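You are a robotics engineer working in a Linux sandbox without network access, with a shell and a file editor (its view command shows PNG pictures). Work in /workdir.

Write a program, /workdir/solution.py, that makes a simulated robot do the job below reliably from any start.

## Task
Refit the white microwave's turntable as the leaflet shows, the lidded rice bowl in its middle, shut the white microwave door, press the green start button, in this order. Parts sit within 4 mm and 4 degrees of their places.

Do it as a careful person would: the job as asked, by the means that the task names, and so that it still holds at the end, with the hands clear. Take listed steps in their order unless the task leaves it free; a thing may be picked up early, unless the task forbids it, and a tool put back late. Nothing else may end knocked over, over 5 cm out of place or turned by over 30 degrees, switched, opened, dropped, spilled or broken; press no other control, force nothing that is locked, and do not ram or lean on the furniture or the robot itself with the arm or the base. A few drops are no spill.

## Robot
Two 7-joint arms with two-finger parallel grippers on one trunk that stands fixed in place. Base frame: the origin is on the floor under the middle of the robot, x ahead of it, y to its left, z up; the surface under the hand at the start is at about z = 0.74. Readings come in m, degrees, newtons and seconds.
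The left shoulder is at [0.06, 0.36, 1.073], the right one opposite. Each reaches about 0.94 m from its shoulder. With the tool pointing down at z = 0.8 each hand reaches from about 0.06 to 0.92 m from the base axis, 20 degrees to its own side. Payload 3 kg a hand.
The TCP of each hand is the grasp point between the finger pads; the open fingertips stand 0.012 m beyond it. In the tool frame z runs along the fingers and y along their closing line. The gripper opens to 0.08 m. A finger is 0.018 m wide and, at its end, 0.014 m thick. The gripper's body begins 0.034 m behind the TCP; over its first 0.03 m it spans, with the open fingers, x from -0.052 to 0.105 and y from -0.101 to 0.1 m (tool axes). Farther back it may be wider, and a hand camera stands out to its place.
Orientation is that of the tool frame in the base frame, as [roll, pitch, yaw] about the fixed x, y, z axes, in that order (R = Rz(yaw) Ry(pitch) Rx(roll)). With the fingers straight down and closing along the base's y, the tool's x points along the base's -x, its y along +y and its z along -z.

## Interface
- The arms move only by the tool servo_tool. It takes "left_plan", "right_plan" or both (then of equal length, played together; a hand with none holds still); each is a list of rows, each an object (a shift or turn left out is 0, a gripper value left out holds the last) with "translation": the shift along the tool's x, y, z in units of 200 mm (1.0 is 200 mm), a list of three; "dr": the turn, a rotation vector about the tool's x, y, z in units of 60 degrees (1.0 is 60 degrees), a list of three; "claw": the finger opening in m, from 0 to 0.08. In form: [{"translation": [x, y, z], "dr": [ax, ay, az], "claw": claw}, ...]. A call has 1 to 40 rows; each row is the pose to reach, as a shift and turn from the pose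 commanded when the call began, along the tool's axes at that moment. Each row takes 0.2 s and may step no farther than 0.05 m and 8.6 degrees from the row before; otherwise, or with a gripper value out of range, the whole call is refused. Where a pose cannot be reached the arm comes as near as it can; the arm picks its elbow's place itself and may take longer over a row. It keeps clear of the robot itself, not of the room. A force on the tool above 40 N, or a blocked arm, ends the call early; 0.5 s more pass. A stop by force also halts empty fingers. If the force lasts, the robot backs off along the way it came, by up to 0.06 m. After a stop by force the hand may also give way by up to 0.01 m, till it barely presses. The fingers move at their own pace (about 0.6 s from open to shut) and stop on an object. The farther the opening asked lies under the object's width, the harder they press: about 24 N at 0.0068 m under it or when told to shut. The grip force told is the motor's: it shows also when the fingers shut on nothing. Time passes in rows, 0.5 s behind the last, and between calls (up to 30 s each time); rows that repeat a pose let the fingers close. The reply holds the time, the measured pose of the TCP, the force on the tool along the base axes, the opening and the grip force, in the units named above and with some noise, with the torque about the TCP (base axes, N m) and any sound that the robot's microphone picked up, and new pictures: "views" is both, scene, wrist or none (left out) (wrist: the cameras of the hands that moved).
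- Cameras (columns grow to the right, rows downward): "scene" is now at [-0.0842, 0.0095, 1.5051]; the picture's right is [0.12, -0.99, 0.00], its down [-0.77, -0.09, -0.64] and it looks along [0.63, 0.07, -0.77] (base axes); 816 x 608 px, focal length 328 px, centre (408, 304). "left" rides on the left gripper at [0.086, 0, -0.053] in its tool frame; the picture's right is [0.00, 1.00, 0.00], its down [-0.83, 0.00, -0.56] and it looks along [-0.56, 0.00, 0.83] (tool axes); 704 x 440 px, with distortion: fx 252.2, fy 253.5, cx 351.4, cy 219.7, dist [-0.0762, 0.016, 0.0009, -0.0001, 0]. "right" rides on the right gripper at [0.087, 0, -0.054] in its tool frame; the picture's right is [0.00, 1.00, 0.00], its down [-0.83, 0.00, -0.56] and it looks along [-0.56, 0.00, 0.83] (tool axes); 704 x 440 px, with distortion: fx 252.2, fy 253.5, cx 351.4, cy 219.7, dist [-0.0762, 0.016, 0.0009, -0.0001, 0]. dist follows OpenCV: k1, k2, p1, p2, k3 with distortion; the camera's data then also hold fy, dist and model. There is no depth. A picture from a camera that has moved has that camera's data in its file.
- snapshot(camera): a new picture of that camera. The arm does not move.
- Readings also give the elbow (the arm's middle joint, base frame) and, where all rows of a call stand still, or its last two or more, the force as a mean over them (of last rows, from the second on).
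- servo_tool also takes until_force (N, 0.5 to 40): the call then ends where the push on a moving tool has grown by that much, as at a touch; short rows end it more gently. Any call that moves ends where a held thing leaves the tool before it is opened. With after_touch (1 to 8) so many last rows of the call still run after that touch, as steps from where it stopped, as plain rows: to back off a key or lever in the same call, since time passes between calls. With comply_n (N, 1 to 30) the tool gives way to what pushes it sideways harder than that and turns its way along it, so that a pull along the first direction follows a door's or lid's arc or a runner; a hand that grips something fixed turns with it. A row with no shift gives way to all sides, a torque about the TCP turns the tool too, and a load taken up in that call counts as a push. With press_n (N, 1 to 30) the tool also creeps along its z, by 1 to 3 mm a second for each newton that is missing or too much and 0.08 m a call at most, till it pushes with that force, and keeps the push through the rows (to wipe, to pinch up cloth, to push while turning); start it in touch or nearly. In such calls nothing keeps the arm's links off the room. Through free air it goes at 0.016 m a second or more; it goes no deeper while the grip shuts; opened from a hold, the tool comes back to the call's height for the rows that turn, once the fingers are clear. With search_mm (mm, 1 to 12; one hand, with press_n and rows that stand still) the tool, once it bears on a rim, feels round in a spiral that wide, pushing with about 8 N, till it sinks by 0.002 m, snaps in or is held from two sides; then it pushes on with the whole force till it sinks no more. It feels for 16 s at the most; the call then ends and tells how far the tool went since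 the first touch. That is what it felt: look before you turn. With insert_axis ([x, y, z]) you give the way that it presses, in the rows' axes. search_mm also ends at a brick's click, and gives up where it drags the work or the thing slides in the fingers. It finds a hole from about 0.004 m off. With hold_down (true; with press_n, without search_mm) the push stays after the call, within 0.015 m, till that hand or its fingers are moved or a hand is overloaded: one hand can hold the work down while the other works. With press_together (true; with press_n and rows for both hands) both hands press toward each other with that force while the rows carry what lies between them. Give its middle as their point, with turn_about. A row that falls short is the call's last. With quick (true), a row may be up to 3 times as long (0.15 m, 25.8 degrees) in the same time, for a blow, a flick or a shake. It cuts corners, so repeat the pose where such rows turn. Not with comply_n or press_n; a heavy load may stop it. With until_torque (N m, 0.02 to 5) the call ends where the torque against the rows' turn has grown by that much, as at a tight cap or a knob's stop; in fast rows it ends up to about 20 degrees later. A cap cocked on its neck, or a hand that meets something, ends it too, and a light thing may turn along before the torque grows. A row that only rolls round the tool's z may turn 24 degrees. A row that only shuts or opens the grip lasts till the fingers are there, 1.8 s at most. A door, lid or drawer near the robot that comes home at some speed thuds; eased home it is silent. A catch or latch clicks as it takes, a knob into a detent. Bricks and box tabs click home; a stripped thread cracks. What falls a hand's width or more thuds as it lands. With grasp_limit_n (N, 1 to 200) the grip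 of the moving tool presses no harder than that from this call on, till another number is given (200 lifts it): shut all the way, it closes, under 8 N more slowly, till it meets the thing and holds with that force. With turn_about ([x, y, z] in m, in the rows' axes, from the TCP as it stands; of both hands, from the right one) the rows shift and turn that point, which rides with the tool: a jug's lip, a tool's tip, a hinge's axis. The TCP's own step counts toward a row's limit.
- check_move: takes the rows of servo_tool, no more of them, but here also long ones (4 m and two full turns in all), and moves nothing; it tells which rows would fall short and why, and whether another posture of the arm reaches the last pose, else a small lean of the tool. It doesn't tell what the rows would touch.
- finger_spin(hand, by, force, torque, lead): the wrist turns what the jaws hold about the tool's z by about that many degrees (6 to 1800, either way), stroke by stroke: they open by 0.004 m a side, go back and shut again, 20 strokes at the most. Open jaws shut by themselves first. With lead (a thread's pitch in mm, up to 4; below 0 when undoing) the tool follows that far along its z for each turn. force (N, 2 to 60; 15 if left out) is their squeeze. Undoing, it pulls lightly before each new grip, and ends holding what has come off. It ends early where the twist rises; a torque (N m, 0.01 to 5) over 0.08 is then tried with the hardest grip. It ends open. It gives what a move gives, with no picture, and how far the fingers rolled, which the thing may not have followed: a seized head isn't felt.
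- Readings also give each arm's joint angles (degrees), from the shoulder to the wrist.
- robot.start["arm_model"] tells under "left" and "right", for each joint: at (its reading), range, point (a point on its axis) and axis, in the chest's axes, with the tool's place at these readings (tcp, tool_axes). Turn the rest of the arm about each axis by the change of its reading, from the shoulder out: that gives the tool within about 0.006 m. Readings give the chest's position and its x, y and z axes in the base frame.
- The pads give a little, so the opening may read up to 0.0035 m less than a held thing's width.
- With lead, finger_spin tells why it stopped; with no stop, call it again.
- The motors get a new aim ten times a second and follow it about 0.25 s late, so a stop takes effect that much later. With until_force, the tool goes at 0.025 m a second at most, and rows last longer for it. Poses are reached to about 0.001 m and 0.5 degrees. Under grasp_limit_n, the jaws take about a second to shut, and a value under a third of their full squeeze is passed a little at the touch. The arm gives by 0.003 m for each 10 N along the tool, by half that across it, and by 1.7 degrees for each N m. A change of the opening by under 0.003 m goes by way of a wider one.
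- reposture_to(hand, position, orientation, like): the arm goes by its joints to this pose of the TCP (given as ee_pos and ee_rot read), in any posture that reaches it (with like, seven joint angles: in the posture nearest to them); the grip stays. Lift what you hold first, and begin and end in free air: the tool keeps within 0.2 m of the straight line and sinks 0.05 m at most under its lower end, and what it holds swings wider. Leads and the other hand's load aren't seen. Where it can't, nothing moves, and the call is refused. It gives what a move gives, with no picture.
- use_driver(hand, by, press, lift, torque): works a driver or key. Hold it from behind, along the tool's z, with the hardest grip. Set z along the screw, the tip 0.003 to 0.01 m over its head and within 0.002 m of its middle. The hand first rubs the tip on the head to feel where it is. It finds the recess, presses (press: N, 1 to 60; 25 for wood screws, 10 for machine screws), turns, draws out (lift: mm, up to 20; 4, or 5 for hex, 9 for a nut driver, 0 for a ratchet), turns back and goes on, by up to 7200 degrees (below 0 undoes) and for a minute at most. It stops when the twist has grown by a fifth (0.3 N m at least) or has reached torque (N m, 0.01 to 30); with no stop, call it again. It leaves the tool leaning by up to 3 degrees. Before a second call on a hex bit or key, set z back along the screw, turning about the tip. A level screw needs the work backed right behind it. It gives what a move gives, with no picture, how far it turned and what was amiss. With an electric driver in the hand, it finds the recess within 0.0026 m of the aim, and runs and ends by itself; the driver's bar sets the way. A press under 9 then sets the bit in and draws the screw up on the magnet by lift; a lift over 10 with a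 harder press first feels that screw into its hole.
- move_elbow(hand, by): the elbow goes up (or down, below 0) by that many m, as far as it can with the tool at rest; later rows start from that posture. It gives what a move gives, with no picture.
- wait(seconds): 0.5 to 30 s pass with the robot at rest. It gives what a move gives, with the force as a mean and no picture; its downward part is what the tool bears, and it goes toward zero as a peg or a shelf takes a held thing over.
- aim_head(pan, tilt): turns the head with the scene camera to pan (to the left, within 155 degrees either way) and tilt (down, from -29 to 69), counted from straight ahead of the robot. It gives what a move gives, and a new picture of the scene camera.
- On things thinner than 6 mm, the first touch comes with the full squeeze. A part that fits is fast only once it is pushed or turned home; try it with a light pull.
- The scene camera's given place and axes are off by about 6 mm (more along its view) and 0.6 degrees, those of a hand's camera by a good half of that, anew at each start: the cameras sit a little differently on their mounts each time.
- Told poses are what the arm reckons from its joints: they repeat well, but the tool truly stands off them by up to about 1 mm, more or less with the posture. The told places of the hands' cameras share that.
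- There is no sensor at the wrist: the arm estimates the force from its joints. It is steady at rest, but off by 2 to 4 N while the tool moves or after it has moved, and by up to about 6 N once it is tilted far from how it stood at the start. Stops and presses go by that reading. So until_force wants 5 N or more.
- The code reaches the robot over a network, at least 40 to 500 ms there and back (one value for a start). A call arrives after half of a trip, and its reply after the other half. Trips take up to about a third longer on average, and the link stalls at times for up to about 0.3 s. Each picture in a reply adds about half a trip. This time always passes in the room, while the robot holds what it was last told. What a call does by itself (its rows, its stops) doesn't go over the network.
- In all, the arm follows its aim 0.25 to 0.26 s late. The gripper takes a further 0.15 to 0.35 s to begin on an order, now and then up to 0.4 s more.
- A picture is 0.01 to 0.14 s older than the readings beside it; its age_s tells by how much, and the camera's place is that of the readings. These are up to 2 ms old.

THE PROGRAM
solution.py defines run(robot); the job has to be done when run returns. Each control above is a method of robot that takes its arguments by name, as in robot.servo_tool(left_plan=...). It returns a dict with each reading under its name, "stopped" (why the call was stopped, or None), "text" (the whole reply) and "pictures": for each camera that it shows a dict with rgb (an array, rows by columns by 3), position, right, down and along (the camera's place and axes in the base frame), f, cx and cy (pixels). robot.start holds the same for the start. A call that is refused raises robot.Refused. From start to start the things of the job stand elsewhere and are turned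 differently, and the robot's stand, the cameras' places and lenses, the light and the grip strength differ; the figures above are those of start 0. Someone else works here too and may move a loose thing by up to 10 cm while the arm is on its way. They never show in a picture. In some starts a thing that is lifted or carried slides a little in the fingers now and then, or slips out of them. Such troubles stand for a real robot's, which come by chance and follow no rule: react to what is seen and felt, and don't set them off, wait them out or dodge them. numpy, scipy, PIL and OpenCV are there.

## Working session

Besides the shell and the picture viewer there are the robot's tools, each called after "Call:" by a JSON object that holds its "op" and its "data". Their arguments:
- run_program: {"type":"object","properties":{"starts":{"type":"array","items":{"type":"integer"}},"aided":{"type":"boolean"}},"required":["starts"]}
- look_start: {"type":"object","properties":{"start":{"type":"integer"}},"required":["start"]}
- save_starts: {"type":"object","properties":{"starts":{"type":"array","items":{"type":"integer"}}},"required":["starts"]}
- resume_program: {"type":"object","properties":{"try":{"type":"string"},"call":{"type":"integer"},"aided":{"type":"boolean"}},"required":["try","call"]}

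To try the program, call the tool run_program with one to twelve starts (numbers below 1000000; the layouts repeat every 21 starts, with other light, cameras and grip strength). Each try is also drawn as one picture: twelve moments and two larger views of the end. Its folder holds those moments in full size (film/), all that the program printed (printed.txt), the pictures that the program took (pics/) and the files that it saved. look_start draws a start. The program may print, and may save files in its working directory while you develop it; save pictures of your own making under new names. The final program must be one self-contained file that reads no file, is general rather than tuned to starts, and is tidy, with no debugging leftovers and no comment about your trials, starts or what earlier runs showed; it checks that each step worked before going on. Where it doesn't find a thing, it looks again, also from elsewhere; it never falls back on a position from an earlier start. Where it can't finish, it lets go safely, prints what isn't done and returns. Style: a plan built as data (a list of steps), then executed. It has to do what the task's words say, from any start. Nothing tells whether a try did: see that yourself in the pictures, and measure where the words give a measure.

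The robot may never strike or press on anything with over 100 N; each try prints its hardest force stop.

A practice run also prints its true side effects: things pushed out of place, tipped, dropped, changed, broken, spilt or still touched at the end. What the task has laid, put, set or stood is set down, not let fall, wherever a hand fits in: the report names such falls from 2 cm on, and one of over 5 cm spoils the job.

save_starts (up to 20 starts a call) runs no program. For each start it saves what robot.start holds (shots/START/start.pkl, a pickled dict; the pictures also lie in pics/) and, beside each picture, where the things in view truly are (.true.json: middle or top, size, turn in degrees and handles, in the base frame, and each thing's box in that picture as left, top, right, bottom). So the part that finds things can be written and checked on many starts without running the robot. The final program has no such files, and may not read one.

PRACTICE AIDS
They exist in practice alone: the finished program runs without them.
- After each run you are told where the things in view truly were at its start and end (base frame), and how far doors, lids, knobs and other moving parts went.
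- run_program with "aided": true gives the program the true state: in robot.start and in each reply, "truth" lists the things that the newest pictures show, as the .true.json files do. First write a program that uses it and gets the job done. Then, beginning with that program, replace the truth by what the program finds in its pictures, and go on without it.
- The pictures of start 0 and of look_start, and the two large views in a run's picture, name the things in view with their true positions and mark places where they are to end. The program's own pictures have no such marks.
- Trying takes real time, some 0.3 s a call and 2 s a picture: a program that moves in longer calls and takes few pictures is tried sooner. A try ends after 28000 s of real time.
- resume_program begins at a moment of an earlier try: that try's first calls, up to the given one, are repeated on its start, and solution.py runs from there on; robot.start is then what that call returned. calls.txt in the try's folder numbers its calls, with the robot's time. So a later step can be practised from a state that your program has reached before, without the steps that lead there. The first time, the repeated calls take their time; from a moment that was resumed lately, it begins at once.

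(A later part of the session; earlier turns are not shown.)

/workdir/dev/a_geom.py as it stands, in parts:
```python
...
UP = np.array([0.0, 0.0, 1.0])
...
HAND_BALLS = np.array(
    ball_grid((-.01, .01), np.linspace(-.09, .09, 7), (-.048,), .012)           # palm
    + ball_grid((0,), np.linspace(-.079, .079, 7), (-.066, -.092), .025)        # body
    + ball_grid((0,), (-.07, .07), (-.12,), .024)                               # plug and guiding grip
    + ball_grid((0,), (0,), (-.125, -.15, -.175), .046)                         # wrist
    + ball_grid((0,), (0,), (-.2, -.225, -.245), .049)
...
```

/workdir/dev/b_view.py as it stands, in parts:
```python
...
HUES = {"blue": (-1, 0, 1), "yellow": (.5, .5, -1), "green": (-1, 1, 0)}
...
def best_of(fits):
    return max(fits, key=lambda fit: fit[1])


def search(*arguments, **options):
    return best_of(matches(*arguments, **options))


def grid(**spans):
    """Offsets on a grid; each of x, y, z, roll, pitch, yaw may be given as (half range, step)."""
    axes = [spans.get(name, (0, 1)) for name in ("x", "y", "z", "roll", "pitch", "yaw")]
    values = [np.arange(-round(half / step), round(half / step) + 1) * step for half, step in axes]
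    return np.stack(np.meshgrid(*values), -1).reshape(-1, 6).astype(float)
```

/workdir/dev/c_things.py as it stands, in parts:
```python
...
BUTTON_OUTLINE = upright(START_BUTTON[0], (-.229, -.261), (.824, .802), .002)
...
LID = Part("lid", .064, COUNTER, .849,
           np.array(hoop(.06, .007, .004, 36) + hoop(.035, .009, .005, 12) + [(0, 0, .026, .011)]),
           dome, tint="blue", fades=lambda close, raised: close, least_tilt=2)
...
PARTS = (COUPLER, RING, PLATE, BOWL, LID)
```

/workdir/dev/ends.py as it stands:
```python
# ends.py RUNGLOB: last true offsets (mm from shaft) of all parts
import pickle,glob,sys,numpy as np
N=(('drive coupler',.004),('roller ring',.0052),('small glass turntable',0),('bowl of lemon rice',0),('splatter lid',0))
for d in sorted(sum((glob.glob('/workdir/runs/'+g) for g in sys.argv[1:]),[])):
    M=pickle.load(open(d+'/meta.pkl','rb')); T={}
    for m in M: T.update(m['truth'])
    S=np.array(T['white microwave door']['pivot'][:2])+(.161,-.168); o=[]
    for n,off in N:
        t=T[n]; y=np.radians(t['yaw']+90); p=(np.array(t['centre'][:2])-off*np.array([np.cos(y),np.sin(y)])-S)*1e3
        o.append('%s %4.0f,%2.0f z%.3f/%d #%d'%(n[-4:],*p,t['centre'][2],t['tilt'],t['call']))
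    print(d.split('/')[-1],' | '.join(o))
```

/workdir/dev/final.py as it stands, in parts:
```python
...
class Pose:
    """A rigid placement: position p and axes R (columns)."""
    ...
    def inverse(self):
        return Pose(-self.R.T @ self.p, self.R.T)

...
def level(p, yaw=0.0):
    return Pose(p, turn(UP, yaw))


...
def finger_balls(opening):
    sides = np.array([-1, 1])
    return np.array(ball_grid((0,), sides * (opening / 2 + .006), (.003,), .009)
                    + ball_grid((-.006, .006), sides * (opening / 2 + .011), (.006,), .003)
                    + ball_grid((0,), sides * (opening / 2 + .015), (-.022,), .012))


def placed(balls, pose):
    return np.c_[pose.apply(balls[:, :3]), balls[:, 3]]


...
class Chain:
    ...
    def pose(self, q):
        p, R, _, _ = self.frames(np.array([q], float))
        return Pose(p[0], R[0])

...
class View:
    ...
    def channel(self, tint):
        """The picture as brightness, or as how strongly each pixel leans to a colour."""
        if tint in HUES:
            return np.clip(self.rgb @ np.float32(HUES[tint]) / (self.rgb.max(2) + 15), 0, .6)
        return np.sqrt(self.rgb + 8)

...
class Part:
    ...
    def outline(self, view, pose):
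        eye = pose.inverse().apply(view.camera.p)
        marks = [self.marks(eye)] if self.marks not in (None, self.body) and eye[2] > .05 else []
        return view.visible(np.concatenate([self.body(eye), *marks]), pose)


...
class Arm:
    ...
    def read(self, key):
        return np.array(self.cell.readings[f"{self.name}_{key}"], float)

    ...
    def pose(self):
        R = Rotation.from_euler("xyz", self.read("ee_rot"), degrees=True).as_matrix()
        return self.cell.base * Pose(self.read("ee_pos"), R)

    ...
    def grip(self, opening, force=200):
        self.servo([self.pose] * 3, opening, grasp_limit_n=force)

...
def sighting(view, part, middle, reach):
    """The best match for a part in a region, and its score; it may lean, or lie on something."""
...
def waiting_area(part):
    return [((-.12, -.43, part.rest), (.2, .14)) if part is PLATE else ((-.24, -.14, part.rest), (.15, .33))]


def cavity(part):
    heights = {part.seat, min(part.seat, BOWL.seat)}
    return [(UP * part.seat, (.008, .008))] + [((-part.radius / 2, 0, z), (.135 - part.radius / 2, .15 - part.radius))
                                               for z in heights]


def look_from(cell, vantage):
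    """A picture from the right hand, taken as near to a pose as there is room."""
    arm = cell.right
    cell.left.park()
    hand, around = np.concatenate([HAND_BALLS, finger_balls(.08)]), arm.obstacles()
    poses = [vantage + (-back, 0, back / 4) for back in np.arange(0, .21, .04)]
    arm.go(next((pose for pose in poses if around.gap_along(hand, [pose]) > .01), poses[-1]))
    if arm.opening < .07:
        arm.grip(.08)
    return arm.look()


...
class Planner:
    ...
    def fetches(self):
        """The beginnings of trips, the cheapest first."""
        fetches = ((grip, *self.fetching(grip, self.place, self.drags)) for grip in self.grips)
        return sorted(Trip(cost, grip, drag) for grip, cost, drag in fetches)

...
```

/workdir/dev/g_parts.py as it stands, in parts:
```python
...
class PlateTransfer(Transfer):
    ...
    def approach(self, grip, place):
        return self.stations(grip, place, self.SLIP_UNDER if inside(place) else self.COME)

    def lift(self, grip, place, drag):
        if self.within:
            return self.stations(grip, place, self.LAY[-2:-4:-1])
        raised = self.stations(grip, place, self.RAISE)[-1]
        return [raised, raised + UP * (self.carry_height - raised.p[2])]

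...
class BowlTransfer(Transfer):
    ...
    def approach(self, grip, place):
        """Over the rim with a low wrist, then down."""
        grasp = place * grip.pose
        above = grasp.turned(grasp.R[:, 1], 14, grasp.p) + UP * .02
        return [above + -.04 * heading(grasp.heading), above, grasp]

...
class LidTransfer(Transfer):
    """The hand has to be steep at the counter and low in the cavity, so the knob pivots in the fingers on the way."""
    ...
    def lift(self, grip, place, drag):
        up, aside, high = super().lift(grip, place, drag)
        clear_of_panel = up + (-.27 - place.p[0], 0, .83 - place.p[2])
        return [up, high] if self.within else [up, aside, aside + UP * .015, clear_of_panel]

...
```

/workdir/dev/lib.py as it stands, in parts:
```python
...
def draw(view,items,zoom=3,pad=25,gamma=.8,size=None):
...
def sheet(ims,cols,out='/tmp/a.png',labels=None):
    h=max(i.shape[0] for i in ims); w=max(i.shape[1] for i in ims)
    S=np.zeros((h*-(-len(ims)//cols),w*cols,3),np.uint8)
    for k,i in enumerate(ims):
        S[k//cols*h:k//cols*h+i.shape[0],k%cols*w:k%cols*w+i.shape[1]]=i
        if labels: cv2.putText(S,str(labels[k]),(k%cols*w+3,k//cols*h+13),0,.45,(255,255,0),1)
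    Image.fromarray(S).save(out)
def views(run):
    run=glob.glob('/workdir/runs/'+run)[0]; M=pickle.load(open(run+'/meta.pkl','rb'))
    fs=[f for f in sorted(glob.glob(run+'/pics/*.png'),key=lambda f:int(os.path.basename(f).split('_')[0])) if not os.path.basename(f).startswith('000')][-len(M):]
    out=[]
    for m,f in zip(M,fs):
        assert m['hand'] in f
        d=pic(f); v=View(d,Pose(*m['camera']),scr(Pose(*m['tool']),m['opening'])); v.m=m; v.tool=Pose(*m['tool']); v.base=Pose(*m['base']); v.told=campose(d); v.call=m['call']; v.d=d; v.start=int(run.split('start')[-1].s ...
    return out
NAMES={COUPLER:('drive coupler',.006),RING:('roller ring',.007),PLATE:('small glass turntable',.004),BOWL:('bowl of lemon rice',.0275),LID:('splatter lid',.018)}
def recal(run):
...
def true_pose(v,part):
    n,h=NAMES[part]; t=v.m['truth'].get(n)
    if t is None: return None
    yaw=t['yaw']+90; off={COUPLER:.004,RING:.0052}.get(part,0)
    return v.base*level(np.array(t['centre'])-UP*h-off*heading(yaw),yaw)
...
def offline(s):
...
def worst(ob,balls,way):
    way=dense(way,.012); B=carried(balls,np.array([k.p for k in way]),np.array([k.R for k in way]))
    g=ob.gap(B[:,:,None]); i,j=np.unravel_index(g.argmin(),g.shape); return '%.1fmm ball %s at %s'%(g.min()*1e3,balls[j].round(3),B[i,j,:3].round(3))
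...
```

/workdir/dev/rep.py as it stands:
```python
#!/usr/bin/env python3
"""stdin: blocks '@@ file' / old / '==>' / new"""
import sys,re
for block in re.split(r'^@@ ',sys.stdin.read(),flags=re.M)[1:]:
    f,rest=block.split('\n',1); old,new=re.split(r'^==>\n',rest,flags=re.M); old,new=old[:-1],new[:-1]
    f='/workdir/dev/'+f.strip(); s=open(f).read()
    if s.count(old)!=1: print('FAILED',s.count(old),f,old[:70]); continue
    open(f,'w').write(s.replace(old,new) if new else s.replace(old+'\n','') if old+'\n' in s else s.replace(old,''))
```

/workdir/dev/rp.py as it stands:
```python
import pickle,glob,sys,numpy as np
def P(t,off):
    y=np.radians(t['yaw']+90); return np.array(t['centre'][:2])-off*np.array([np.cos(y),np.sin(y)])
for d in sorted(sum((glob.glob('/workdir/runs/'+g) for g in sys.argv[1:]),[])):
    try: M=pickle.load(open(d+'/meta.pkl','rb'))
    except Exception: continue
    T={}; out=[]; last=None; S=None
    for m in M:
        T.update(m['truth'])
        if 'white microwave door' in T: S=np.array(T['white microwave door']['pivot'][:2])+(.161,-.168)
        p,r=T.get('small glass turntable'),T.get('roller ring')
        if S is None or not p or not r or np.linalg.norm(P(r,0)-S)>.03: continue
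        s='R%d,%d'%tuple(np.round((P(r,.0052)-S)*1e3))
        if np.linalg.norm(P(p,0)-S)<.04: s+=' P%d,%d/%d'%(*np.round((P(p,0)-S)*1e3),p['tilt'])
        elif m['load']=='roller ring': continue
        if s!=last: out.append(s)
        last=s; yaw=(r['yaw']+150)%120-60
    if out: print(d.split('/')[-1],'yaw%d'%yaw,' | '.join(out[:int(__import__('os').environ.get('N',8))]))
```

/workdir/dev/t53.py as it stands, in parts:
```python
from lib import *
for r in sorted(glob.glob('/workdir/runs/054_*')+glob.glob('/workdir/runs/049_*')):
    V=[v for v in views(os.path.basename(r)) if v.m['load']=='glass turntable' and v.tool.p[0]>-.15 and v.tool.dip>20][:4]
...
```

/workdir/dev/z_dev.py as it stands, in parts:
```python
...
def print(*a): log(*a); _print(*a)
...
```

```bash
cd /workdir/dev; mkdir -p old/v057; cp [a-h]_*.py old/v057/; python3 ends.py '057_*' | sed 's/ #[0-9]*//g; s/z0\.//g'; N=14 python3 rp.py '057_*'; cd ../runs; for r in 057_start94 057_start101; do echo "== $r"; sed -n '/== put the lid/,/== see/p' $r/log.txt | grep -vE '^  #' | cut -c1-170; done
```

```text
057_start101 pler    0, 0 789/0 | ring   -0,-0 789/0 | able    1, 0 800/0 | rice    1, 0 828/0 |  lid    1, 0 867/0
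057_start102 pler   -1,-0 789/0 | ring   -2,-0 789/0 | able    0,-0 800/0 | rice    1,-1 828/0 |  lid    1,-1 867/0
057_start103 pler   -1,-0 789/0 | ring   -0,-0 789/0 | able    0,-2 800/0 | rice    0,-1 828/0 |  lid    0,-1 867/0
057_start104 pler   -1,-0 789/0 | ring    3, 1 789/0 | able   -2,-1 800/0 | rice   -1,-1 828/0 |  lid   -1,-1 867/0
057_start112 pler   -1,-0 789/0 | ring    1, 0 789/0 | able   -1,-1 800/0 | rice    1, 0 828/0 |  lid    0, 0 867/0
057_start119 pler   -0,-0 789/0 | ring   -0,-0 789/0 | able    0, 0 800/0 | rice    0, 0 828/0 |  lid    0, 0 867/0
057_start133 pler   -1,-1 789/0 | ring   -0,-1 789/0 | able    3,-1 800/0 | rice    2,-1 828/0 |  lid    2,-1 867/0
057_start93 pler   -0,-0 789/0 | ring   -1, 1 789/0 | able    1,-2 800/0 | rice    2,-1 828/0 |  lid    2,-1 867/0
057_start94 pler    0, 0 789/0 | ring   -0,-1 789/0 | able   -1,-1 800/0 | rice   -1,-2 828/0 |  lid   -1,-2 867/0
057_start95 pler   -1,-1 789/0 | ring    2, 1 789/0 | able    2, 0 800/0 | rice    3, 2 828/0 |  lid    3, 2 867/0
057_start96 pler    0, 0 789/0 | ring   -2, 0 789/0 | able    1,-1 800/0 | rice    1, 1 828/0 |  lid    1, 1 867/0
057_start99 pler    0, 0 789/0 | ring    2,-0 789/0 | able   -1,-0 800/0 | rice    0, 1 828/0 |  lid    0, 1 867/0
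057_start101 yaw1 R-2,-3 | R0,0 | R0,0 P-12,0/14 | R4,0 P-12,1/8 | R3,0 P2,-1/7 | R2,0 P3,0/2 | R0,0 P1,0/0
057_start102 yaw0 R-2,-3 | R0,0 | R0,0 P-10,0/12 | R0,0 P-8,1/7 | R0,0 P3,-1/7 | R-1,0 P4,-1/2 | R-2,0 P1,0/0 | R-2,0 P0,0/0
057_start103 yaw0 R-1,3 | R-3,-1 | R-1,0 | R-1,0 P-9,-3/12 | R4,1 P-14,-2/8 | R3,1 P4,-1/7 | R2,1 P4,0/2 | R0,0 P0,-2/0
057_start104 yaw-6 R0,1 | R0,1 P-9,0/13 | R5,1 P-13,0/8 | R4,1 P3,-2/7 | R4,1 P4,-1/2 | R3,1 P3,-1/0 | R4,1 P-1,-1/0 | R3,1 P-2,-1/0
057_start112 yaw-1 R-1,0 | R-1,0 P-9,1/10 | R4,0 P-13,1/8 | R3,0 P4,-2/7 | R2,0 P4,-1/2 | R1,0 P-1,-1/0
057_start119 yaw-10 R-1,3 | R-1,1 | R-1,1 P-10,1/12 | R3,0 P-13,0/8 | R3,0 P3,0/7 | R2,0 P3,0/2 | R0,0 P0,0/0
057_start133 yaw-5 R-1,0 | R-1,0 P-14,0/17 | R0,0 P-9,4/8 | R-1,0 P3,-1/8 | R-3,0 P1,-1/3 | R-6,-1 P-2,-2/0 | R0,-1 P3,-1/0
057_start93 yaw-10 R-1,2 | R-1,1 | R-1,1 P-11,-2/19 | R-1,1 P-8,1/7 | R-2,1 P3,-1/8 | R-2,1 P4,-1/2 | R-3,1 P2,-1/0 | R-3,1 P1,-1/0 | R-3,1 P-2,-1/0 | R-1,1 P1,-2/0
057_start94 yaw0 R-1,-1 | R-1,-1 P-11,1/12 | R4,-1 P-13,0/8 | R4,-1 P3,-2/7 | R2,-1 P3,-2/2 | R0,-1 P0,-3/0 | R0,-1 P-1,-1/0
057_start95 yaw-10 R-1,2 | R0,2 | R0,2 P-11,1/19 | R3,1 P-5,2/7 | R3,1 P4,0/7 | R2,1 P5,0/2 | R2,1 P1,0/0 | R2,1 P2,0/0
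057_start96 yaw11 R-1,0 | R-1,0 P-9,1/12 | R-2,0 P-7,4/8 | R-2,0 P4,1/7 | R-4,0 P4,1/2 | R-8,-1 P-2,0/0 | R-2,0 P3,0/0 | R-2,0 P1,-1/0
057_start99 yaw0 R-2,-2 | R-1,-1 | R-1,-1 P-9,1/11 | R4,0 P-14,0/8 | R4,0 P5,1/7 | R3,0 P5,1/3 | R2,0 P-1,-1/0 | R2,0 P-1,0/0
== 057_start94
== put the lid on the bowl
survey lid [-0.2238 -0.2825  0.74  ] 0 0.77 ERR [-2.5 -0.9  0.1] 10 true [-0.221 -0.282  0.74 ] yaw -10 tilt 0
trip right h45 d47 w 0.021 drag [-0.02  0.  ] to [-0.001 -0.002  0.849] -40 cost 5.7 2s
confirm [0.0027 0.0025 0.    ] 0.79 ERR [0.2 1.6 0.1] 10 true [-0.221 -0.282  0.74 ] yaw -10 tilt 0
confirm [0.0012 0.0009 0.    ] 0.75 ERR [0.3 1.4 0.1] 10 true [-0.221 -0.282  0.74 ] yaw -10 tilt 0
load [0.0005 0.0008 0.0005] tilt 0.5 0.72 ERR [ 0.6  0.6 -0. ] 9 true [-0.27  -0.281  0.833] yaw -10 tilt 0
load [-0.0007 -0.0005 -0.0001] tilt 0.8 0.77 ERR [ 0.4 -0.3  0.2] 9 true [-0.177 -0.005  0.977] yaw -49 tilt 0
load [-0.      0.      0.0006] tilt 0.8 0.87 ERR [0.1 0.3 1.8] 8 true [-0.177 -0.005  0.956] yaw -48 tilt 0
load [-0.0001  0.     -0.0001] tilt 0.7 0.88 ERR [-0.  -0.   1.1] 8 true [-0.134 -0.002  0.861] yaw -48 tilt 0
load [-0.0003  0.0001 -0.0001] tilt 0.7 0.84 ERR [-0.1 -0.   1.7] 8 true [-0.002 -0.002  0.859] yaw -48 tilt 0
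   ref [0.0013 0.0011 0.0022] 0.58 ERR [0.  0.2 2.4] 6 true [-0.    -0.001  0.8  ] yaw -6 tilt 0
inspect lid [0.0314 0.0095 0.8213] 0 0.48 ERR [ 31.2   8.3 -27.8] 49 true [-0.    -0.001  0.849] yaw -49 tilt 0
inspect lid [0.0345 0.0106 0.8192] 0 0.48 ERR [ 34.2   9.2 -29.9] 49 true [-0.    -0.001  0.849] yaw -49 tilt 0
trip NONE [0.034 0.007 0.819] 0 tilt 0
put the lid on the bowl: there was no free way to fetch the lid
inspect lid [-0.001  -0.0017  0.849 ] 0 0.45 ERR [-0.8 -0.8  0.1] 49 true [-0.    -0.001  0.849] yaw -49 tilt 0
STATE 7 call 260 t 570.6 
== see that the turntable is still centred
== 057_start101
== put the lid on the bowl
survey lid [-0.171  -0.2871  0.74  ] 0 0.75 ERR [-0.1  1.3  0. ] 4 true [-0.171 -0.288  0.74 ] yaw -4 tilt 0
trip NONE [-0.171 -0.287  0.74 ] 0 tilt 0
put the lid on the bowl: there was no free way to fetch the lid
survey lid [-0.1711 -0.2876  0.74  ] 0 0.75 ERR [-0.1  0.8  0. ] 4 true [-0.171 -0.288  0.74 ] yaw -4 tilt 0
trip right h45 d47 w 0.021 drag [-0.04 -0.04] to [ 0.002 -0.     0.849] -50 cost 11.8 4s
confirm [ 0.0012 -0.0002  0.    ] 0.74 ERR [1.1 0.6 0. ] 4 true [-0.171 -0.288  0.74 ] yaw -4 tilt 0
confirm [ 0.0001 -0.0002  0.    ] 0.62 ERR [0.7 0.4 0. ] 4 true [-0.171 -0.288  0.74 ] yaw -4 tilt 0
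load [-0.0005 -0.0004  0.0001] tilt 0.4 0.67 ERR [ 0.9  1.  -0.2] 4 true [-0.272 -0.288  0.833] yaw -4 tilt 0
load [-0.0002  0.0004 -0.0008] tilt 0.6 0.77 ERR [ 0.5 -0.4 -0.4] 4 true [-0.177  0.005  0.977] yaw -54 tilt 0
load [-0.0006  0.0002  0.0005] tilt 1.0 0.86 ERR [ 0.9 -0.1  0.8] 5 true [-0.178  0.004  0.957] yaw -56 tilt 0
load [0.0002 0.0001 0.0005] tilt 1.0 0.9 ERR [ 0.8 -0.3  0.8] 4 true [-0.133  0.001  0.861] yaw -55 tilt 0
load [-0.0001 -0.0001 -0.0004] tilt 1.0 0.85 ERR [ 1.1 -0.2  1. ] 2 true [0.001 0.001 0.859] yaw -53 tilt 0
   ref [-0.0004 -0.0009  0.0014] 0.53 ERR [ 0.4 -0.8  1.6] -26 true [ 0.001 -0.     0.8  ] yaw 26 tilt 0
inspect lid [0.0016 0.0004 0.849 ] 0 0.6 ERR [0.8 0.6 0. ] 53 true [ 0.001 -0.     0.849] yaw -53 tilt 0
STATE 7 call 257 t 545.6 
== see that the turntable is still centred
```

```bash
cd /workdir/dev; cat > t60.py <<'EOF'
exec(open('lib.py').read())
ims=[];L=[]
for r in sorted(glob.glob('/workdir/runs/05[467]_*')+glob.glob('/workdir/runs/049_*')):
    r=os.path.basename(r)
    V=[v for v in views(r) if v.m['by']==['look_from','inspect'] and (T:=true_pose(v,LID)) and T.p[2]>.845 and np.linalg.norm(T.p[:2])<.01]
    if not V: continue
    v=V[0]; T=true_pose(v,LID); out=[]
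    for part in (LID,replace(LID,tint=None,fades=None)):
        for reg in cavity(LID)[:1]:
            P,s=sighting(v,part,*reg); out.append('%s t%.1f %.2f'%(((P.p-T.p)*1e3).round(1),P.tilt,s))
    print(r,v.m['truth']['splatter lid']['tilt'],*out,flush=True)
    if r[-2:] in ('94','81','69'): ims.append(draw(v,[(LID.outline(v,T),T)],pad=60,size=(600,420))); ims.append(np.dstack([cv2.resize(v.channel('blue'),(600,375))*425]*3).astype(np.uint8))
sheet(ims,2)
EOF
python3 t60.py
```

```text
049_start60 0 [ 1.3  1.3 -0.2] t0.0 0.77 [ 2.4  1.5 -0.2] t0.0 0.90
049_start61 0 [-0.5  1.1  0.1] t0.0 0.61 [-0.   1.4  0.1] t0.0 0.79
049_start62 0 [ 1.4  1.7 -0. ] t0.0 0.78 [ 2.5  1.9 -0. ] t0.0 0.88
049_start63 4 [ 1.5 -0.1 -1. ] t4.7 0.75 [ 1.7  0.  -0.3] t4.9 0.82
049_start64 0 [ 1.5 -0.  -0.1] t0.0 0.78 [ 2.2  0.1 -0.1] t0.0 0.88
049_start65 0 [1.4 0.3 0. ] t0.0 0.70 [1.9 0.6 0. ] t0.0 0.85
049_start66 0 [ 3.2 -1.2 -0.1] t0.0 0.65 [ 3.2 -1.1 -0.1] t0.0 0.84
049_start67 0 [ 2.3 -0.4 -0.1] t0.0 0.75 [ 2.6 -0.1 -0.1] t0.0 0.87
049_start68 0 [ 0.5 -0.9  0.1] t0.0 0.64 [ 0.7 -0.5  0.1] t0.0 0.86
049_start69 0 [ 2.3 -1.8  0.1] t0.0 0.59 [ 2.2 -1.4  0.1] t0.0 0.85
049_start70 0 [ 0.6 -1.1 -0.1] t0.0 0.77 [ 1.4 -0.8 -0.1] t0.0 0.88
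049_start71 0 [ 1.2 -0.8 -0.1] t0.0 0.75 [ 1.7 -0.6 -0.1] t0.0 0.88
054_start72 0 [-1.   2.5  0.1] t0.0 0.62 [-0.8  2.7  0.1] t0.0 0.85
054_start73 0 [ 0.  1. -0.] t0.0 0.72 [ 0.4  1.3 -0. ] t0.0 0.86
054_start75 0 [ 0.9 -0.9  0.1] t0.0 0.71 [ 1.2 -0.6  0.1] t0.0 0.87
054_start77 2 [ 1.3  0.9 -2.2] t2.2 0.78 [-0.6  1.3  0.1] t0.0 0.81
054_start78 0 [2.4 0.4 0. ] t0.0 0.75 [3.  0.7 0. ] t0.0 0.88
054_start79 1 [ 0.2 -0.6  0.9] t0.0 0.76 [ 1.4 -0.4  0.9] t0.0 0.88
054_start80 0 [ 0.8 -0.7 -0. ] t0.0 0.67 [ 1.2 -0.4 -0. ] t0.0 0.81
054_start81 0 [0.2 0.5 0. ] t0.0 0.50 [0.3 0.5 0. ] t0.0 0.82
054_start82 0 [ 0.8 -1.1 -0. ] t0.0 0.69 [ 1.1 -0.8 -0. ] t0.0 0.87
054_start83 0 [ 1.   0.6 -0. ] t0.0 0.73 [ 1.8  0.8 -0. ] t0.0 0.89
056_start100 0 [-0.  -0.4 -0.1] t0.0 0.71 [ 0.4 -0.1 -0.1] t0.0 0.83
056_start84 0 [ 0.4 -1.1  0.1] t0.0 0.67 [ 0.5 -1.   0.1] t0.0 0.87
056_start85 0 [ 2.5 -0.8 -0.1] t0.0 0.78 [ 3.3 -0.6 -0.1] t0.0 0.90
056_start86 0 [-0.1 -0.1 -0. ] t0.0 0.66 [ 0.6  0.2 -0. ] t0.0 0.82
056_start87 0 [ 0.2 -0.2 -0.1] t0.0 0.65 [ 0.4 -0.  -0.1] t0.0 0.85
056_start88 0 [0.6 0.4 0.1] t0.0 0.72 [1.  0.6 0.1] t0.0 0.83
056_start89 0 [1.  0.5 0.1] t0.0 0.69 [1.3 0.9 0.1] t0.0 0.87
056_start90 0 [ 1.1  0.  -0.2] t0.0 0.68 [ 1.5  0.3 -0.2] t0.0 0.86
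056_start92 0 [2.3 0.3 0. ] t0.0 0.76 [3.1 0.5 0. ] t0.0 0.90
056_start97 0 [ 4.3  0.3 -0.2] t0.0 0.76 [ 5.4  1.  -0.2] t0.0 0.86
056_start98 0 [-1.   0.9  0.1] t0.0 0.70 [-0.3  1.1  0.1] t0.0 0.78
057_start101 0 [0.8 0.6 0. ] t0.0 0.60 [1.2 0.8 0. ] t0.0 0.81
057_start102 0 [0.6 1.  0.1] t0.0 0.70 [0.7 1.3 0.1] t0.0 0.85
057_start103 0 [ 0.4  0.5 -0.1] t0.0 0.64 [ 0.6  0.7 -0.1] t0.0 0.86
057_start104 0 [-0.6 -1.3 -0.1] t0.0 0.63 [-0.3 -1.3 -0.1] t0.0 0.86
057_start112 0 [ 0.  -1.1  0. ] t0.0 0.69 [ 0.5 -0.7  0. ] t0.0 0.86
057_start119 0 [ 0.2 -0.1 -0.2] t0.0 0.71 [ 0.6  0.2 -0.2] t0.0 0.82
057_start133 0 [ 2.4 -0.6 -0. ] t0.0 0.76 [ 3.2 -0.4 -0. ] t0.0 0.88
057_start93 0 [ 1.5 -1.8  0. ] t0.0 0.67 [ 1.5 -1.7  0. ] t0.0 0.85
057_start94 0 [-0.7 -0.4  0.1] t0.0 0.47 [-0.6 -0.4  0.1] t0.0 0.76
057_start95 0 [ 2.9  1.  -0.1] t0.0 0.78 [ 3.9  1.7 -0.1] t0.0 0.83
057_start96 0 [ 2.9 -0.3 -0.1] t0.0 0.79 [ 4.2 -0.1 -0.1] t0.0 0.85
057_start99 0 [ 4.2 -0.3  0.1] t0.0 0.75 [6.  0.1 0.1] t0.0 0.85
```

View /tmp/a.png

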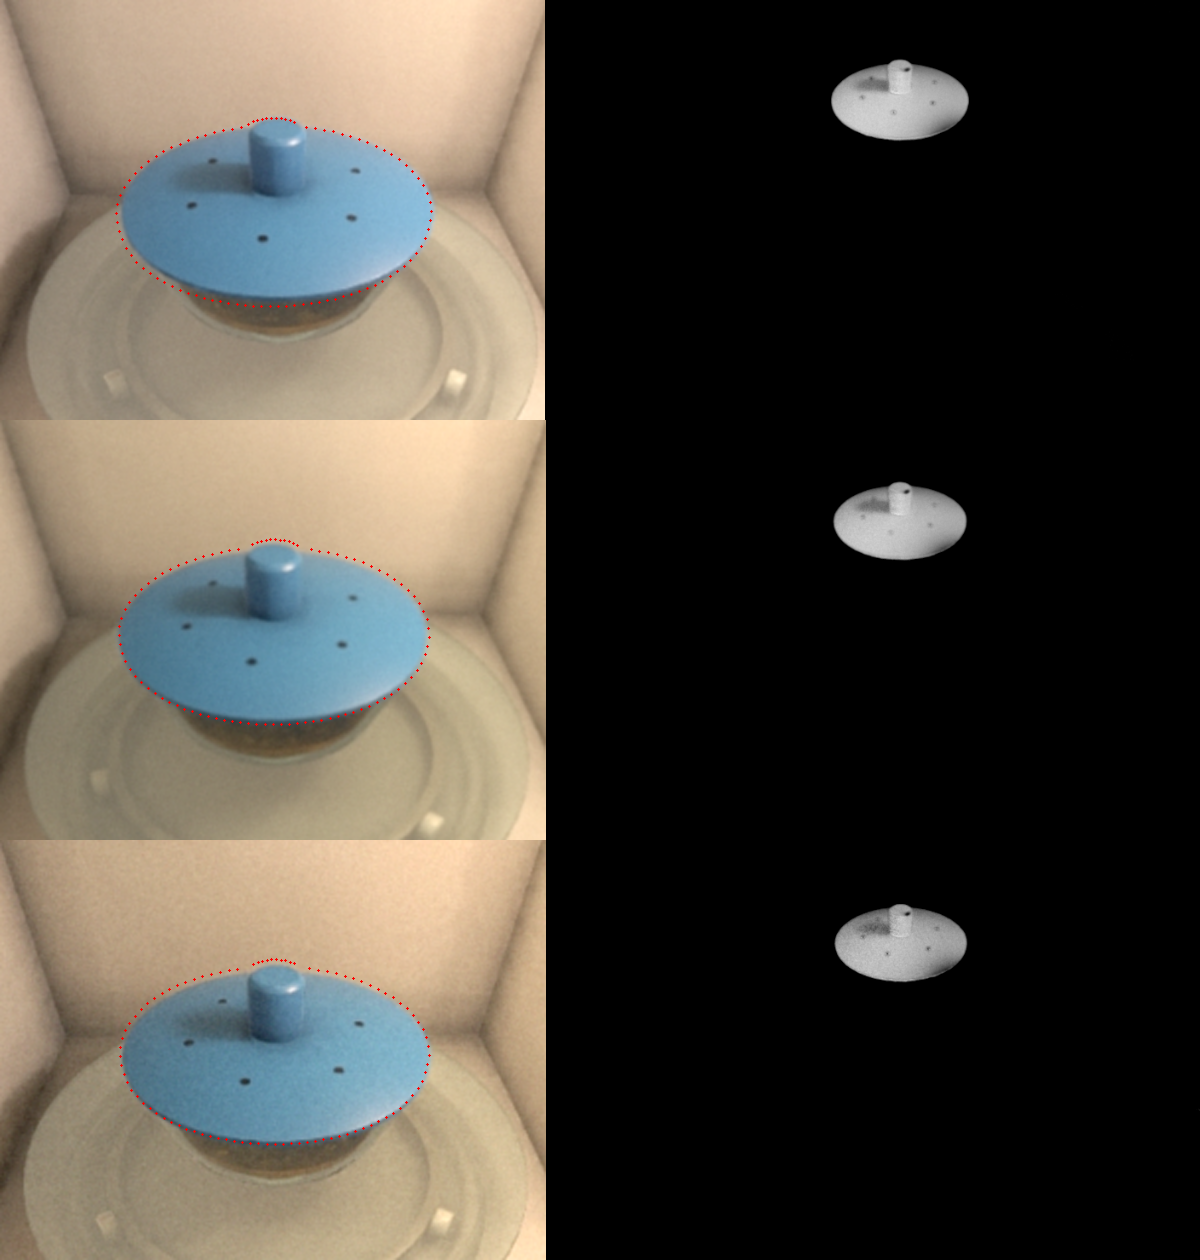

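```bash
cd /workdir/dev; python3 rep.py <<'EOF'
@@ b_view.py
            return np.clip(self.rgb @ np.float32(HUES[tint]) / (self.rgb.max(2) + 15), 0, .6)
==>
            leaning = self.rgb @ np.float32(HUES[tint]) / (self.rgb.max(2) + 15)
            return np.clip(leaning, min(float(np.median(leaning)), 0), .6)
EOF
cat > t61.py <<'EOF'
exec(open('lib.py').read())
R=sorted(glob.glob('/workdir/runs/05[467]_*')+glob.glob('/workdir/runs/049_start6[39]'))[int(sys.argv[1])::2]
for r in R:
    r=os.path.basename(r); A=views(r); out=[]
    V=[v for v in A if v.m['by']==['look_from','inspect'] and (T:=true_pose(v,LID)) and T.p[2]>.845 and np.linalg.norm(T.p[:2])<.01]
    if not V: continue
    v=V[0]; T=true_pose(v,LID)
    F=[sighting(v,LID,*reg) for reg in cavity(LID)]; P,s=best_of(F); out.append('%s t%.1f %s'%(((P.p-T.p)*1e3).round(1),P.tilt,[round(float(f[1]),2) for f in F]))
    W=[w for w in A if w.m['by']==['look_from','find'] and (T:=true_pose(w,LID)) and T.p[2]<.75 and w.call<v.call][-1]; T=true_pose(W,LID)
    F=[sighting(W,LID,*reg) for reg in waiting_area(LID)+cavity(LID)]; P,s=best_of(F); out.append('| %s t%.1f %s'%(((P.p-T.p)*1e3).round(1),P.tilt,[round(float(f[1]),2) for f in F]))
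    I=[w for w in A if w.m['by']==['look_from','inspect'] and w.call<W.call][-1]
    out.append('| empty %s'%[round(float(sighting(I,LID,*reg)[1]),2) for reg in cavity(LID)])
    if A[-1].m['by'][0]=='press_start':
        sp=(.01,.001); P,s=search(A[-1],BUTTON_OUTLINE,Pose((0,0,0)),grid(y=sp,z=sp),(0,.002,.002,0,0,0),'green'); out.append('| btn %s %.2f'%((P.p[1:]*1e3).round(1),s))
    print(r[-3:],v.m['truth']['splatter lid']['tilt'],*out,flush=True)
EOF
(python3 t61.py 0 > /tmp/f1.txt &); python3 t61.py 1 > /tmp/f2.txt; sleep 8; cat /tmp/f1.txt /tmp/f2.txt | tr -s ' '
```

```text
t63 4 [ 0.7 -0.2 -0.3] t4.6 [0.8, 0.8, 0.43] | [-1.1 -0.4 -0.1] t0.0 [0.79, 0.0, 0.03, 0.03] | empty [0.06, 0.06, 0.07] | btn [-1. 3.] 0.57
t72 0 [-1.7 2.5 0.1] t0.0 [0.79, 0.79, 0.27] | [-0.1 3. 0.1] t0.0 [0.82, 0.0, 0.03, 0.02] | empty [0.06, 0.11, 0.09] | btn [-0.4 2.3] 0.63
t78 0 [2. 0.3 0. ] t0.0 [0.82, 0.82, 0.26] | [1.2 0.2 0. ] t0.0 [0.79, 0.01, 0.03, 0.03] | empty [0.08, 0.07, 0.08] | btn [-0.7 2.2] 0.64
t80 0 [ 0.3 -0.7 -0. ] t0.0 [0.78, 0.78, 0.5] | [-1.2 -1.1 -0. ] t0.0 [0.77, 0.0, 0.03, 0.03] | empty [0.08, 0.08, 0.07] | btn [0.1 2.6] 0.59
t82 0 [ 0.3 -1. -0. ] t0.0 [0.81, 0.81, 0.27] | [ 0.6 -1.6 -0. ] t0.0 [0.81, 0.0, 0.02, 0.02] | empty [0.04, 0.06, 0.09] | btn [0.2 2.2] 0.65
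100 0 [-0.4 -0.5 -0.1] t0.0 [0.8, 0.8, 0.5] | [-0.2 -0.1 -0.1] t0.0 [0.79, 0.0, 0.03, 0.03] | empty [0.11, 0.13, 0.08] | btn [-1.3 3.4] 0.63
t85 0 [ 2.3 -0.9 -0.1] t0.0 [0.82, 0.82, 0.27] | [ 1.7 -0.3 -0.1] t0.0 [0.8, 0.0, 0.03, 0.03] | empty [0.06, 0.1, 0.07] | btn [-0.9 3.1] 0.63
t87 0 [-0.4 -0.2 -0.1] t0.0 [0.8, 0.8, 0.28] | [-0.1 1.4 -0.1] t0.0 [0.81, 0.0, 0.03, 0.03] | empty [0.04, 0.07, 0.07] | btn [-0.9 2.7] 0.60
t89 0 [0.4 0.6 0.1] t0.0 [0.82, 0.82, 0.27] | [-1.3 3.1 0.1] t0.0 [0.82, 0.01, 0.03, 0.03] | empty [0.11, 0.08, 0.09] | btn [-1.3 3.7] 0.65
t97 0 [ 4.1 0.3 -0.2] t0.0 [0.79, 0.79, 0.27] | [ 1.9 1.2 -0.2] t0.0 [0.8, 0.0, 0.03, 0.03] | empty [0.04, 0.07, 0.06] | btn [-0.9 2. ] 0.61
101 0 [0. 0.5 0. ] t0.0 [0.8, 0.8, 0.52] | [-1. 0.8 0. ] t0.0 [0.8, 0.01, 0.03, 0.03] | empty [0.04, 0.06, 0.06] | btn [0.3 3. ] 0.63
103 0 [-0.2 0.5 -0.1] t0.0 [0.8, 0.8, 0.26] | [-0.8 1.8 -0.1] t0.0 [0.81, 0.0, 0.02, 0.02] | empty [0.05, 0.07, 0.09] | btn [-1.1 2.5] 0.64
112 0 [-0.5 -1. 0. ] t0.0 [0.82, 0.82, 0.27] | [ 0.6 -1.4 0. ] t0.0 [0.81, 0.0, 0.03, 0.02] | empty [0.05, 0.07, 0.08] | btn [-0.1 1.8] 0.64
133 0 [ 2.1 -0.7 -0. ] t0.0 [0.81, 0.81, 0.28] | [ 1.6 -0.9 -0. ] t0.0 [0.78, 0.0, 0.03, 0.03] | empty [0.06, 0.08, 0.08] | btn [-0. 2.3] 0.59
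t94 0 [-1.5 -0.8 0.1] t0.0 [0.75, 0.75, 0.53] | [-2.9 -0.6 0.1] t0.0 [0.82, 0.0, 0.02, 0.03] | empty [0.02, 0.05, 0.06] | btn [-0. 2.2] 0.63
t96 0 [ 2.8 -0.5 -0.1] t0.0 [0.82, 0.82, 0.27] | [ 2.8 0.6 -0.1] t0.0 [0.8, 0.0, 0.04, 0.03] | empty [0.06, 0.07, 0.12] | btn [-1.9 2.5] 0.62
t69 0 [ 1.5 -1.6 0.1] t0.0 [0.79, 0.79, 0.26] | [-1.7 -0.1 0.1] t0.0 [0.82, 0.0, 0.02, 0.02] | empty [0.03, 0.09, 0.07] | btn [-1. 3.3] 0.63
t73 0 [-0.5 1.1 -0. ] t0.0 [0.82, 0.82, 0.27] | [-0.1 2.1 -0. ] t0.0 [0.81, 0.0, 0.03, 0.03] | empty [0.05, 0.11, 0.07] | btn [-1.1 2.6] 0.64
t75 0 [ 0.3 -0.9 0.1] t0.0 [0.82, 0.82, 0.5] | [-2.5 -1.5 0.1] t0.0 [0.82, 0.0, 0.07, 0.07] | empty [0.03, 0.05, 0.05] | btn [-0.8 4.4] 0.65
t77 2 [ 0.7 0.9 -1.6] t2.3 [0.81, 0.81, 0.37] | [-1.7 0.9 0.1] t0.0 [0.79, 0.0, 0.03, 0.02] | empty [0.03, 0.06, 0.09]
t79 1 [ 0.1 -0.8 0.9] t0.0 [0.8, 0.8, 0.48] | [-0. -0.5 -0.1] t0.0 [0.8, 0.0, 0.04, 0.03] | empty [0.05, 0.06, 0.12] | btn [-0.5 3.1] 0.63
t81 0 [-0.7 0.2 0. ] t0.0 [0.77, 0.77, 0.28] | [-1. 0.7 0. ] t0.0 [0.8, 0.0, 0.03, 0.03] | empty [0.07, 0.06, 0.07] | btn [0.1 2.3] 0.60
t83 0 [ 0.6 0.6 -0. ] t0.0 [0.83, 0.83, 0.27] | [ 1.5 0.2 -0. ] t0.0 [0.82, 0.0, 0.03, 0.03] | empty [0.05, 0.1, 0.08] | btn [-0.1 1.7] 0.66
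t84 0 [-0.2 -1.2 0.1] t0.0 [0.82, 0.82, 0.5] | [ 1. -2.5 0.1] t0.0 [0.83, 0.01, 0.03, 0.03] | empty [0.03, 0.06, 0.08] | btn [0.4 2.2] 0.65
t86 0 [-0.7 -0.1 -0. ] t0.0 [0.8, 0.8, 0.26] | [-1.6 0.2 -0. ] t0.0 [0.8, 0.0, 0.03, 0.02] | empty [0.08, 0.07, 0.07] | btn [-0.3 3.7] 0.60
t88 0 [0.1 0.4 0.1] t0.0 [0.81, 0.81, 0.25] | [-1. 0.1 0.1] t0.0 [0.81, 0.0, 0.02, 0.02] | empty [0.04, 0.08, 0.09] | btn [-0.7 2.9] 0.64
t90 0 [ 0.6 0.1 -0.2] t0.0 [0.79, 0.79, 0.26] | [-0.9 0.8 -0.2] t0.0 [0.81, 0.0, 0.02, 0.03] | empty [0.05, 0.1, 0.08] | btn [-1.2 4.3] 0.62
t92 0 [2. 0.2 0. ] t0.0 [0.83, 0.83, 0.51] | [1.8 0.2 0. ] t0.0 [0.82, 0.0, 0.03, 0.03] | empty [0.05, 0.07, 0.08] | btn [-0.6 2.6] 0.65
t98 0 [-1.2 0.8 0.1] t0.0 [0.77, 0.77, 0.48] | [-1.8 0.6 0.1] t0.0 [0.79, 0.0, 0.03, 0.02] | empty [0.1, 0.12, 0.07] | btn [0.2 3.2] 0.60
102 0 [0.1 1. 0.1] t0.0 [0.82, 0.82, 0.25] | [-0.9 0.6 0.1] t0.0 [0.8, 0.01, 0.02, 0.03] | empty [0.06, 0.07, 0.08] | btn [-0.7 2.8] 0.64
104 0 [-1.3 -1.5 -0.1] t0.0 [0.79, 0.79, 0.26] | [-0.6 -0.3 -0.1] t0.0 [0.81, 0.0, 0.03, 0.02] | empty [0.03, 0.07, 0.08] | btn [-0.6 2.6] 0.57
119 0 [-0.4 0. -0.2] t0.0 [0.81, 0.81, 0.26] | [-0.6 -0. -0.2] t0.0 [0.81, 0.0, 0.02, 0.02] | empty [0.04, 0.06, 0.08] | btn [-1.1 3.2] 0.61
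t93 0 [ 1. -1.8 0. ] t0.0 [0.8, 0.8, 0.27] | [-0.2 -1.8 0. ] t0.0 [0.83, 0.0, 0.01, 0.02] | empty [0.04, 0.06, 0.06] | btn [-0.4 2.9] 0.64
t95 0 [ 2.8 0.9 -0.1] t0.0 [0.78, 0.78, 0.26] | [ 2.1 0.3 -0.1] t0.0 [0.8, 0.01, 0.01, 0.01] | empty [0.05, 0.08, 0.07] | btn [-2. 1.7] 0.60
t99 0 [ 4.1 -0.3 0.1] t0.0 [0.78, 0.78, 0.28] | [ 3.1 -0.7 0.1] t0.0 [0.8, 0.0, 0.02, 0.03] | empty [0.06, 0.06, 0.08] | btn [-1.5 3.1] 0.61
```

```bash
cd /workdir/dev; cat > t62.py <<'EOF'
exec(open('lib.py').read())
def prep(s):
    c=offline(s)
    for p in PARTS[:4]: c.places[p]=level(UP*p.seat)
    return c
for s in range(21):
    c=prep(s); P=c.places[LID]; out=[]
    if P.p[0]<-.2: continue
    for d in ((0,0),(3,0),(0,3),(3,3),(-3,3),(0,-3)):
        c.places[LID]=level(P.p+np.array((*d,0))/1000); t=LidTransfer(c); f=t.fetches()[0]
        out.append('%s: %.1f h%.0f'%(d,f.cost,f.grip.pose.heading))
    print(s,P.p.round(3),*out,flush=True)
c=prep(17); c.places[LID]=level((-.171,-.287,.74)); t=LidTransfer(c)
for g in t.grips:
    if g.pose.dip>30 and -20<g.pose.heading<80:
        w=t.approach(g,t.place); l=t.lift(g,t.place,np.array([-.04,-.04,0]))
        print('h%.0f'%g.pose.heading,worst(t.around,HAND_BALLS,w),'|',worst(t.around,finger_balls(g.opening),w),'|',worst(t.around,placed(LID.balls,g.pose.inverse()),l))
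EOF
python3 t62.py
```

```text
1 [-0.187 -0.272  0.74 ] (0, 0): 3.9 h-15 (3, 0): 3.9 h0 (0, 3): 3.9 h-15 (3, 3): 3.9 h0 (-3, 3): 3.7 h-15 (0, -3): 3.9 h-15
3 [-0.192 -0.275  0.74 ] (0, 0): 3.7 h-15 (3, 0): 3.8 h-15 (0, 3): 3.7 h-15 (3, 3): 3.8 h-15 (-3, 3): 3.7 h-15 (0, -3): 3.7 h-15
15 [-0.179 -0.298  0.74 ] (0, 0): 3.8 h0 (3, 0): 3.8 h15 (0, 3): 3.9 h0 (3, 3): 3.9 h15 (-3, 3): 3.8 h0 (0, -3): 3.8 h0
16 [-0.198 -0.272  0.74 ] (0, 0): 3.7 h-15 (3, 0): 3.7 h-15 (0, 3): 3.7 h-15 (3, 3): 3.7 h-15 (-3, 3): 3.6 h-15 (0, -3): 3.7 h-15
17 [-0.171 -0.288  0.74 ] (0, 0): 5.3 h45 (3, 0): inf h-90 (0, 3): inf h-90 (3, 3): inf h-90 (-3, 3): 4.8 h30 (0, -3): 4.1 h45
18 [-0.187 -0.277  0.74 ] (0, 0): 3.8 h-15 (3, 0): 3.9 h0 (0, 3): 3.9 h-15 (3, 3): 3.9 h0 (-3, 3): 3.7 h-15 (0, -3): 3.8 h-15
h-15 -8.0mm ball [-0.01   0.09  -0.048  0.012] at [-0.174 -0.193  0.819] | -8.8mm ball [-0.006  0.028  0.006  0.003] at [-0.157 -0.261  0.777] | -0.4mm ball [0.006 0.    0.009 0.011] at [-0.171 -0.287  0.769]
h0 2.5mm ball [-0.047  0.008 -0.05   0.007] at [-0.173 -0.279  0.846] | -1.7mm ball [-0.006  0.028  0.006  0.003] at [-0.164 -0.258  0.777] | -0.4mm ball [0.006 0.    0.009 0.011] at [-0.171 -0.287  0.769]
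h15 4.5mm ball [-0.047  0.008 -0.05   0.007] at [-0.175 -0.28   0.846] | 4.8mm ball [0.    0.024 0.003 0.009] at [-0.177 -0.264  0.775] | -0.4mm ball [0.006 0.    0.009 0.011] at [-0.171 -0.287  0.769]
h30 4.6mm ball [ 0.093 -0.008 -0.053  0.008] at [-0.259 -0.347  0.753] | 10.5mm ball [0.    0.024 0.003 0.009] at [-0.183 -0.267  0.775] | -0.4mm ball [ 0.006 -0.     0.009  0.011] at [-0.171 -0.287  0.769]
h45 4.6mm ball [ 0.093 -0.008 -0.053  0.008] at [-0.24  -0.368  0.753] | 14.4mm ball [ 0.    -0.024  0.003  0.009] at [-0.154 -0.303  0.775] | -0.4mm ball [ 0.006 -0.     0.009  0.011] at [-0.171 -0.287  0.769]
h60 4.6mm ball [ 0.093 -0.008 -0.053  0.008] at [-0.217 -0.383  0.753] | 9.5mm ball [ 0.    -0.024  0.003  0.009] at [-0.151 -0.299  0.775] | -0.4mm ball [ 0.006 -0.     0.009  0.011] at [-0.171 -0.287  0.769]
h75 3.6mm ball [-0.047 -0.008 -0.05   0.007] at [-0.164 -0.291  0.846] | 3.8mm ball [ 0.    -0.024  0.003  0.009] at [-0.148 -0.293  0.775] | -0.4mm ball [0.006 0.    0.009 0.011] at [-0.171 -0.287  0.769]
```

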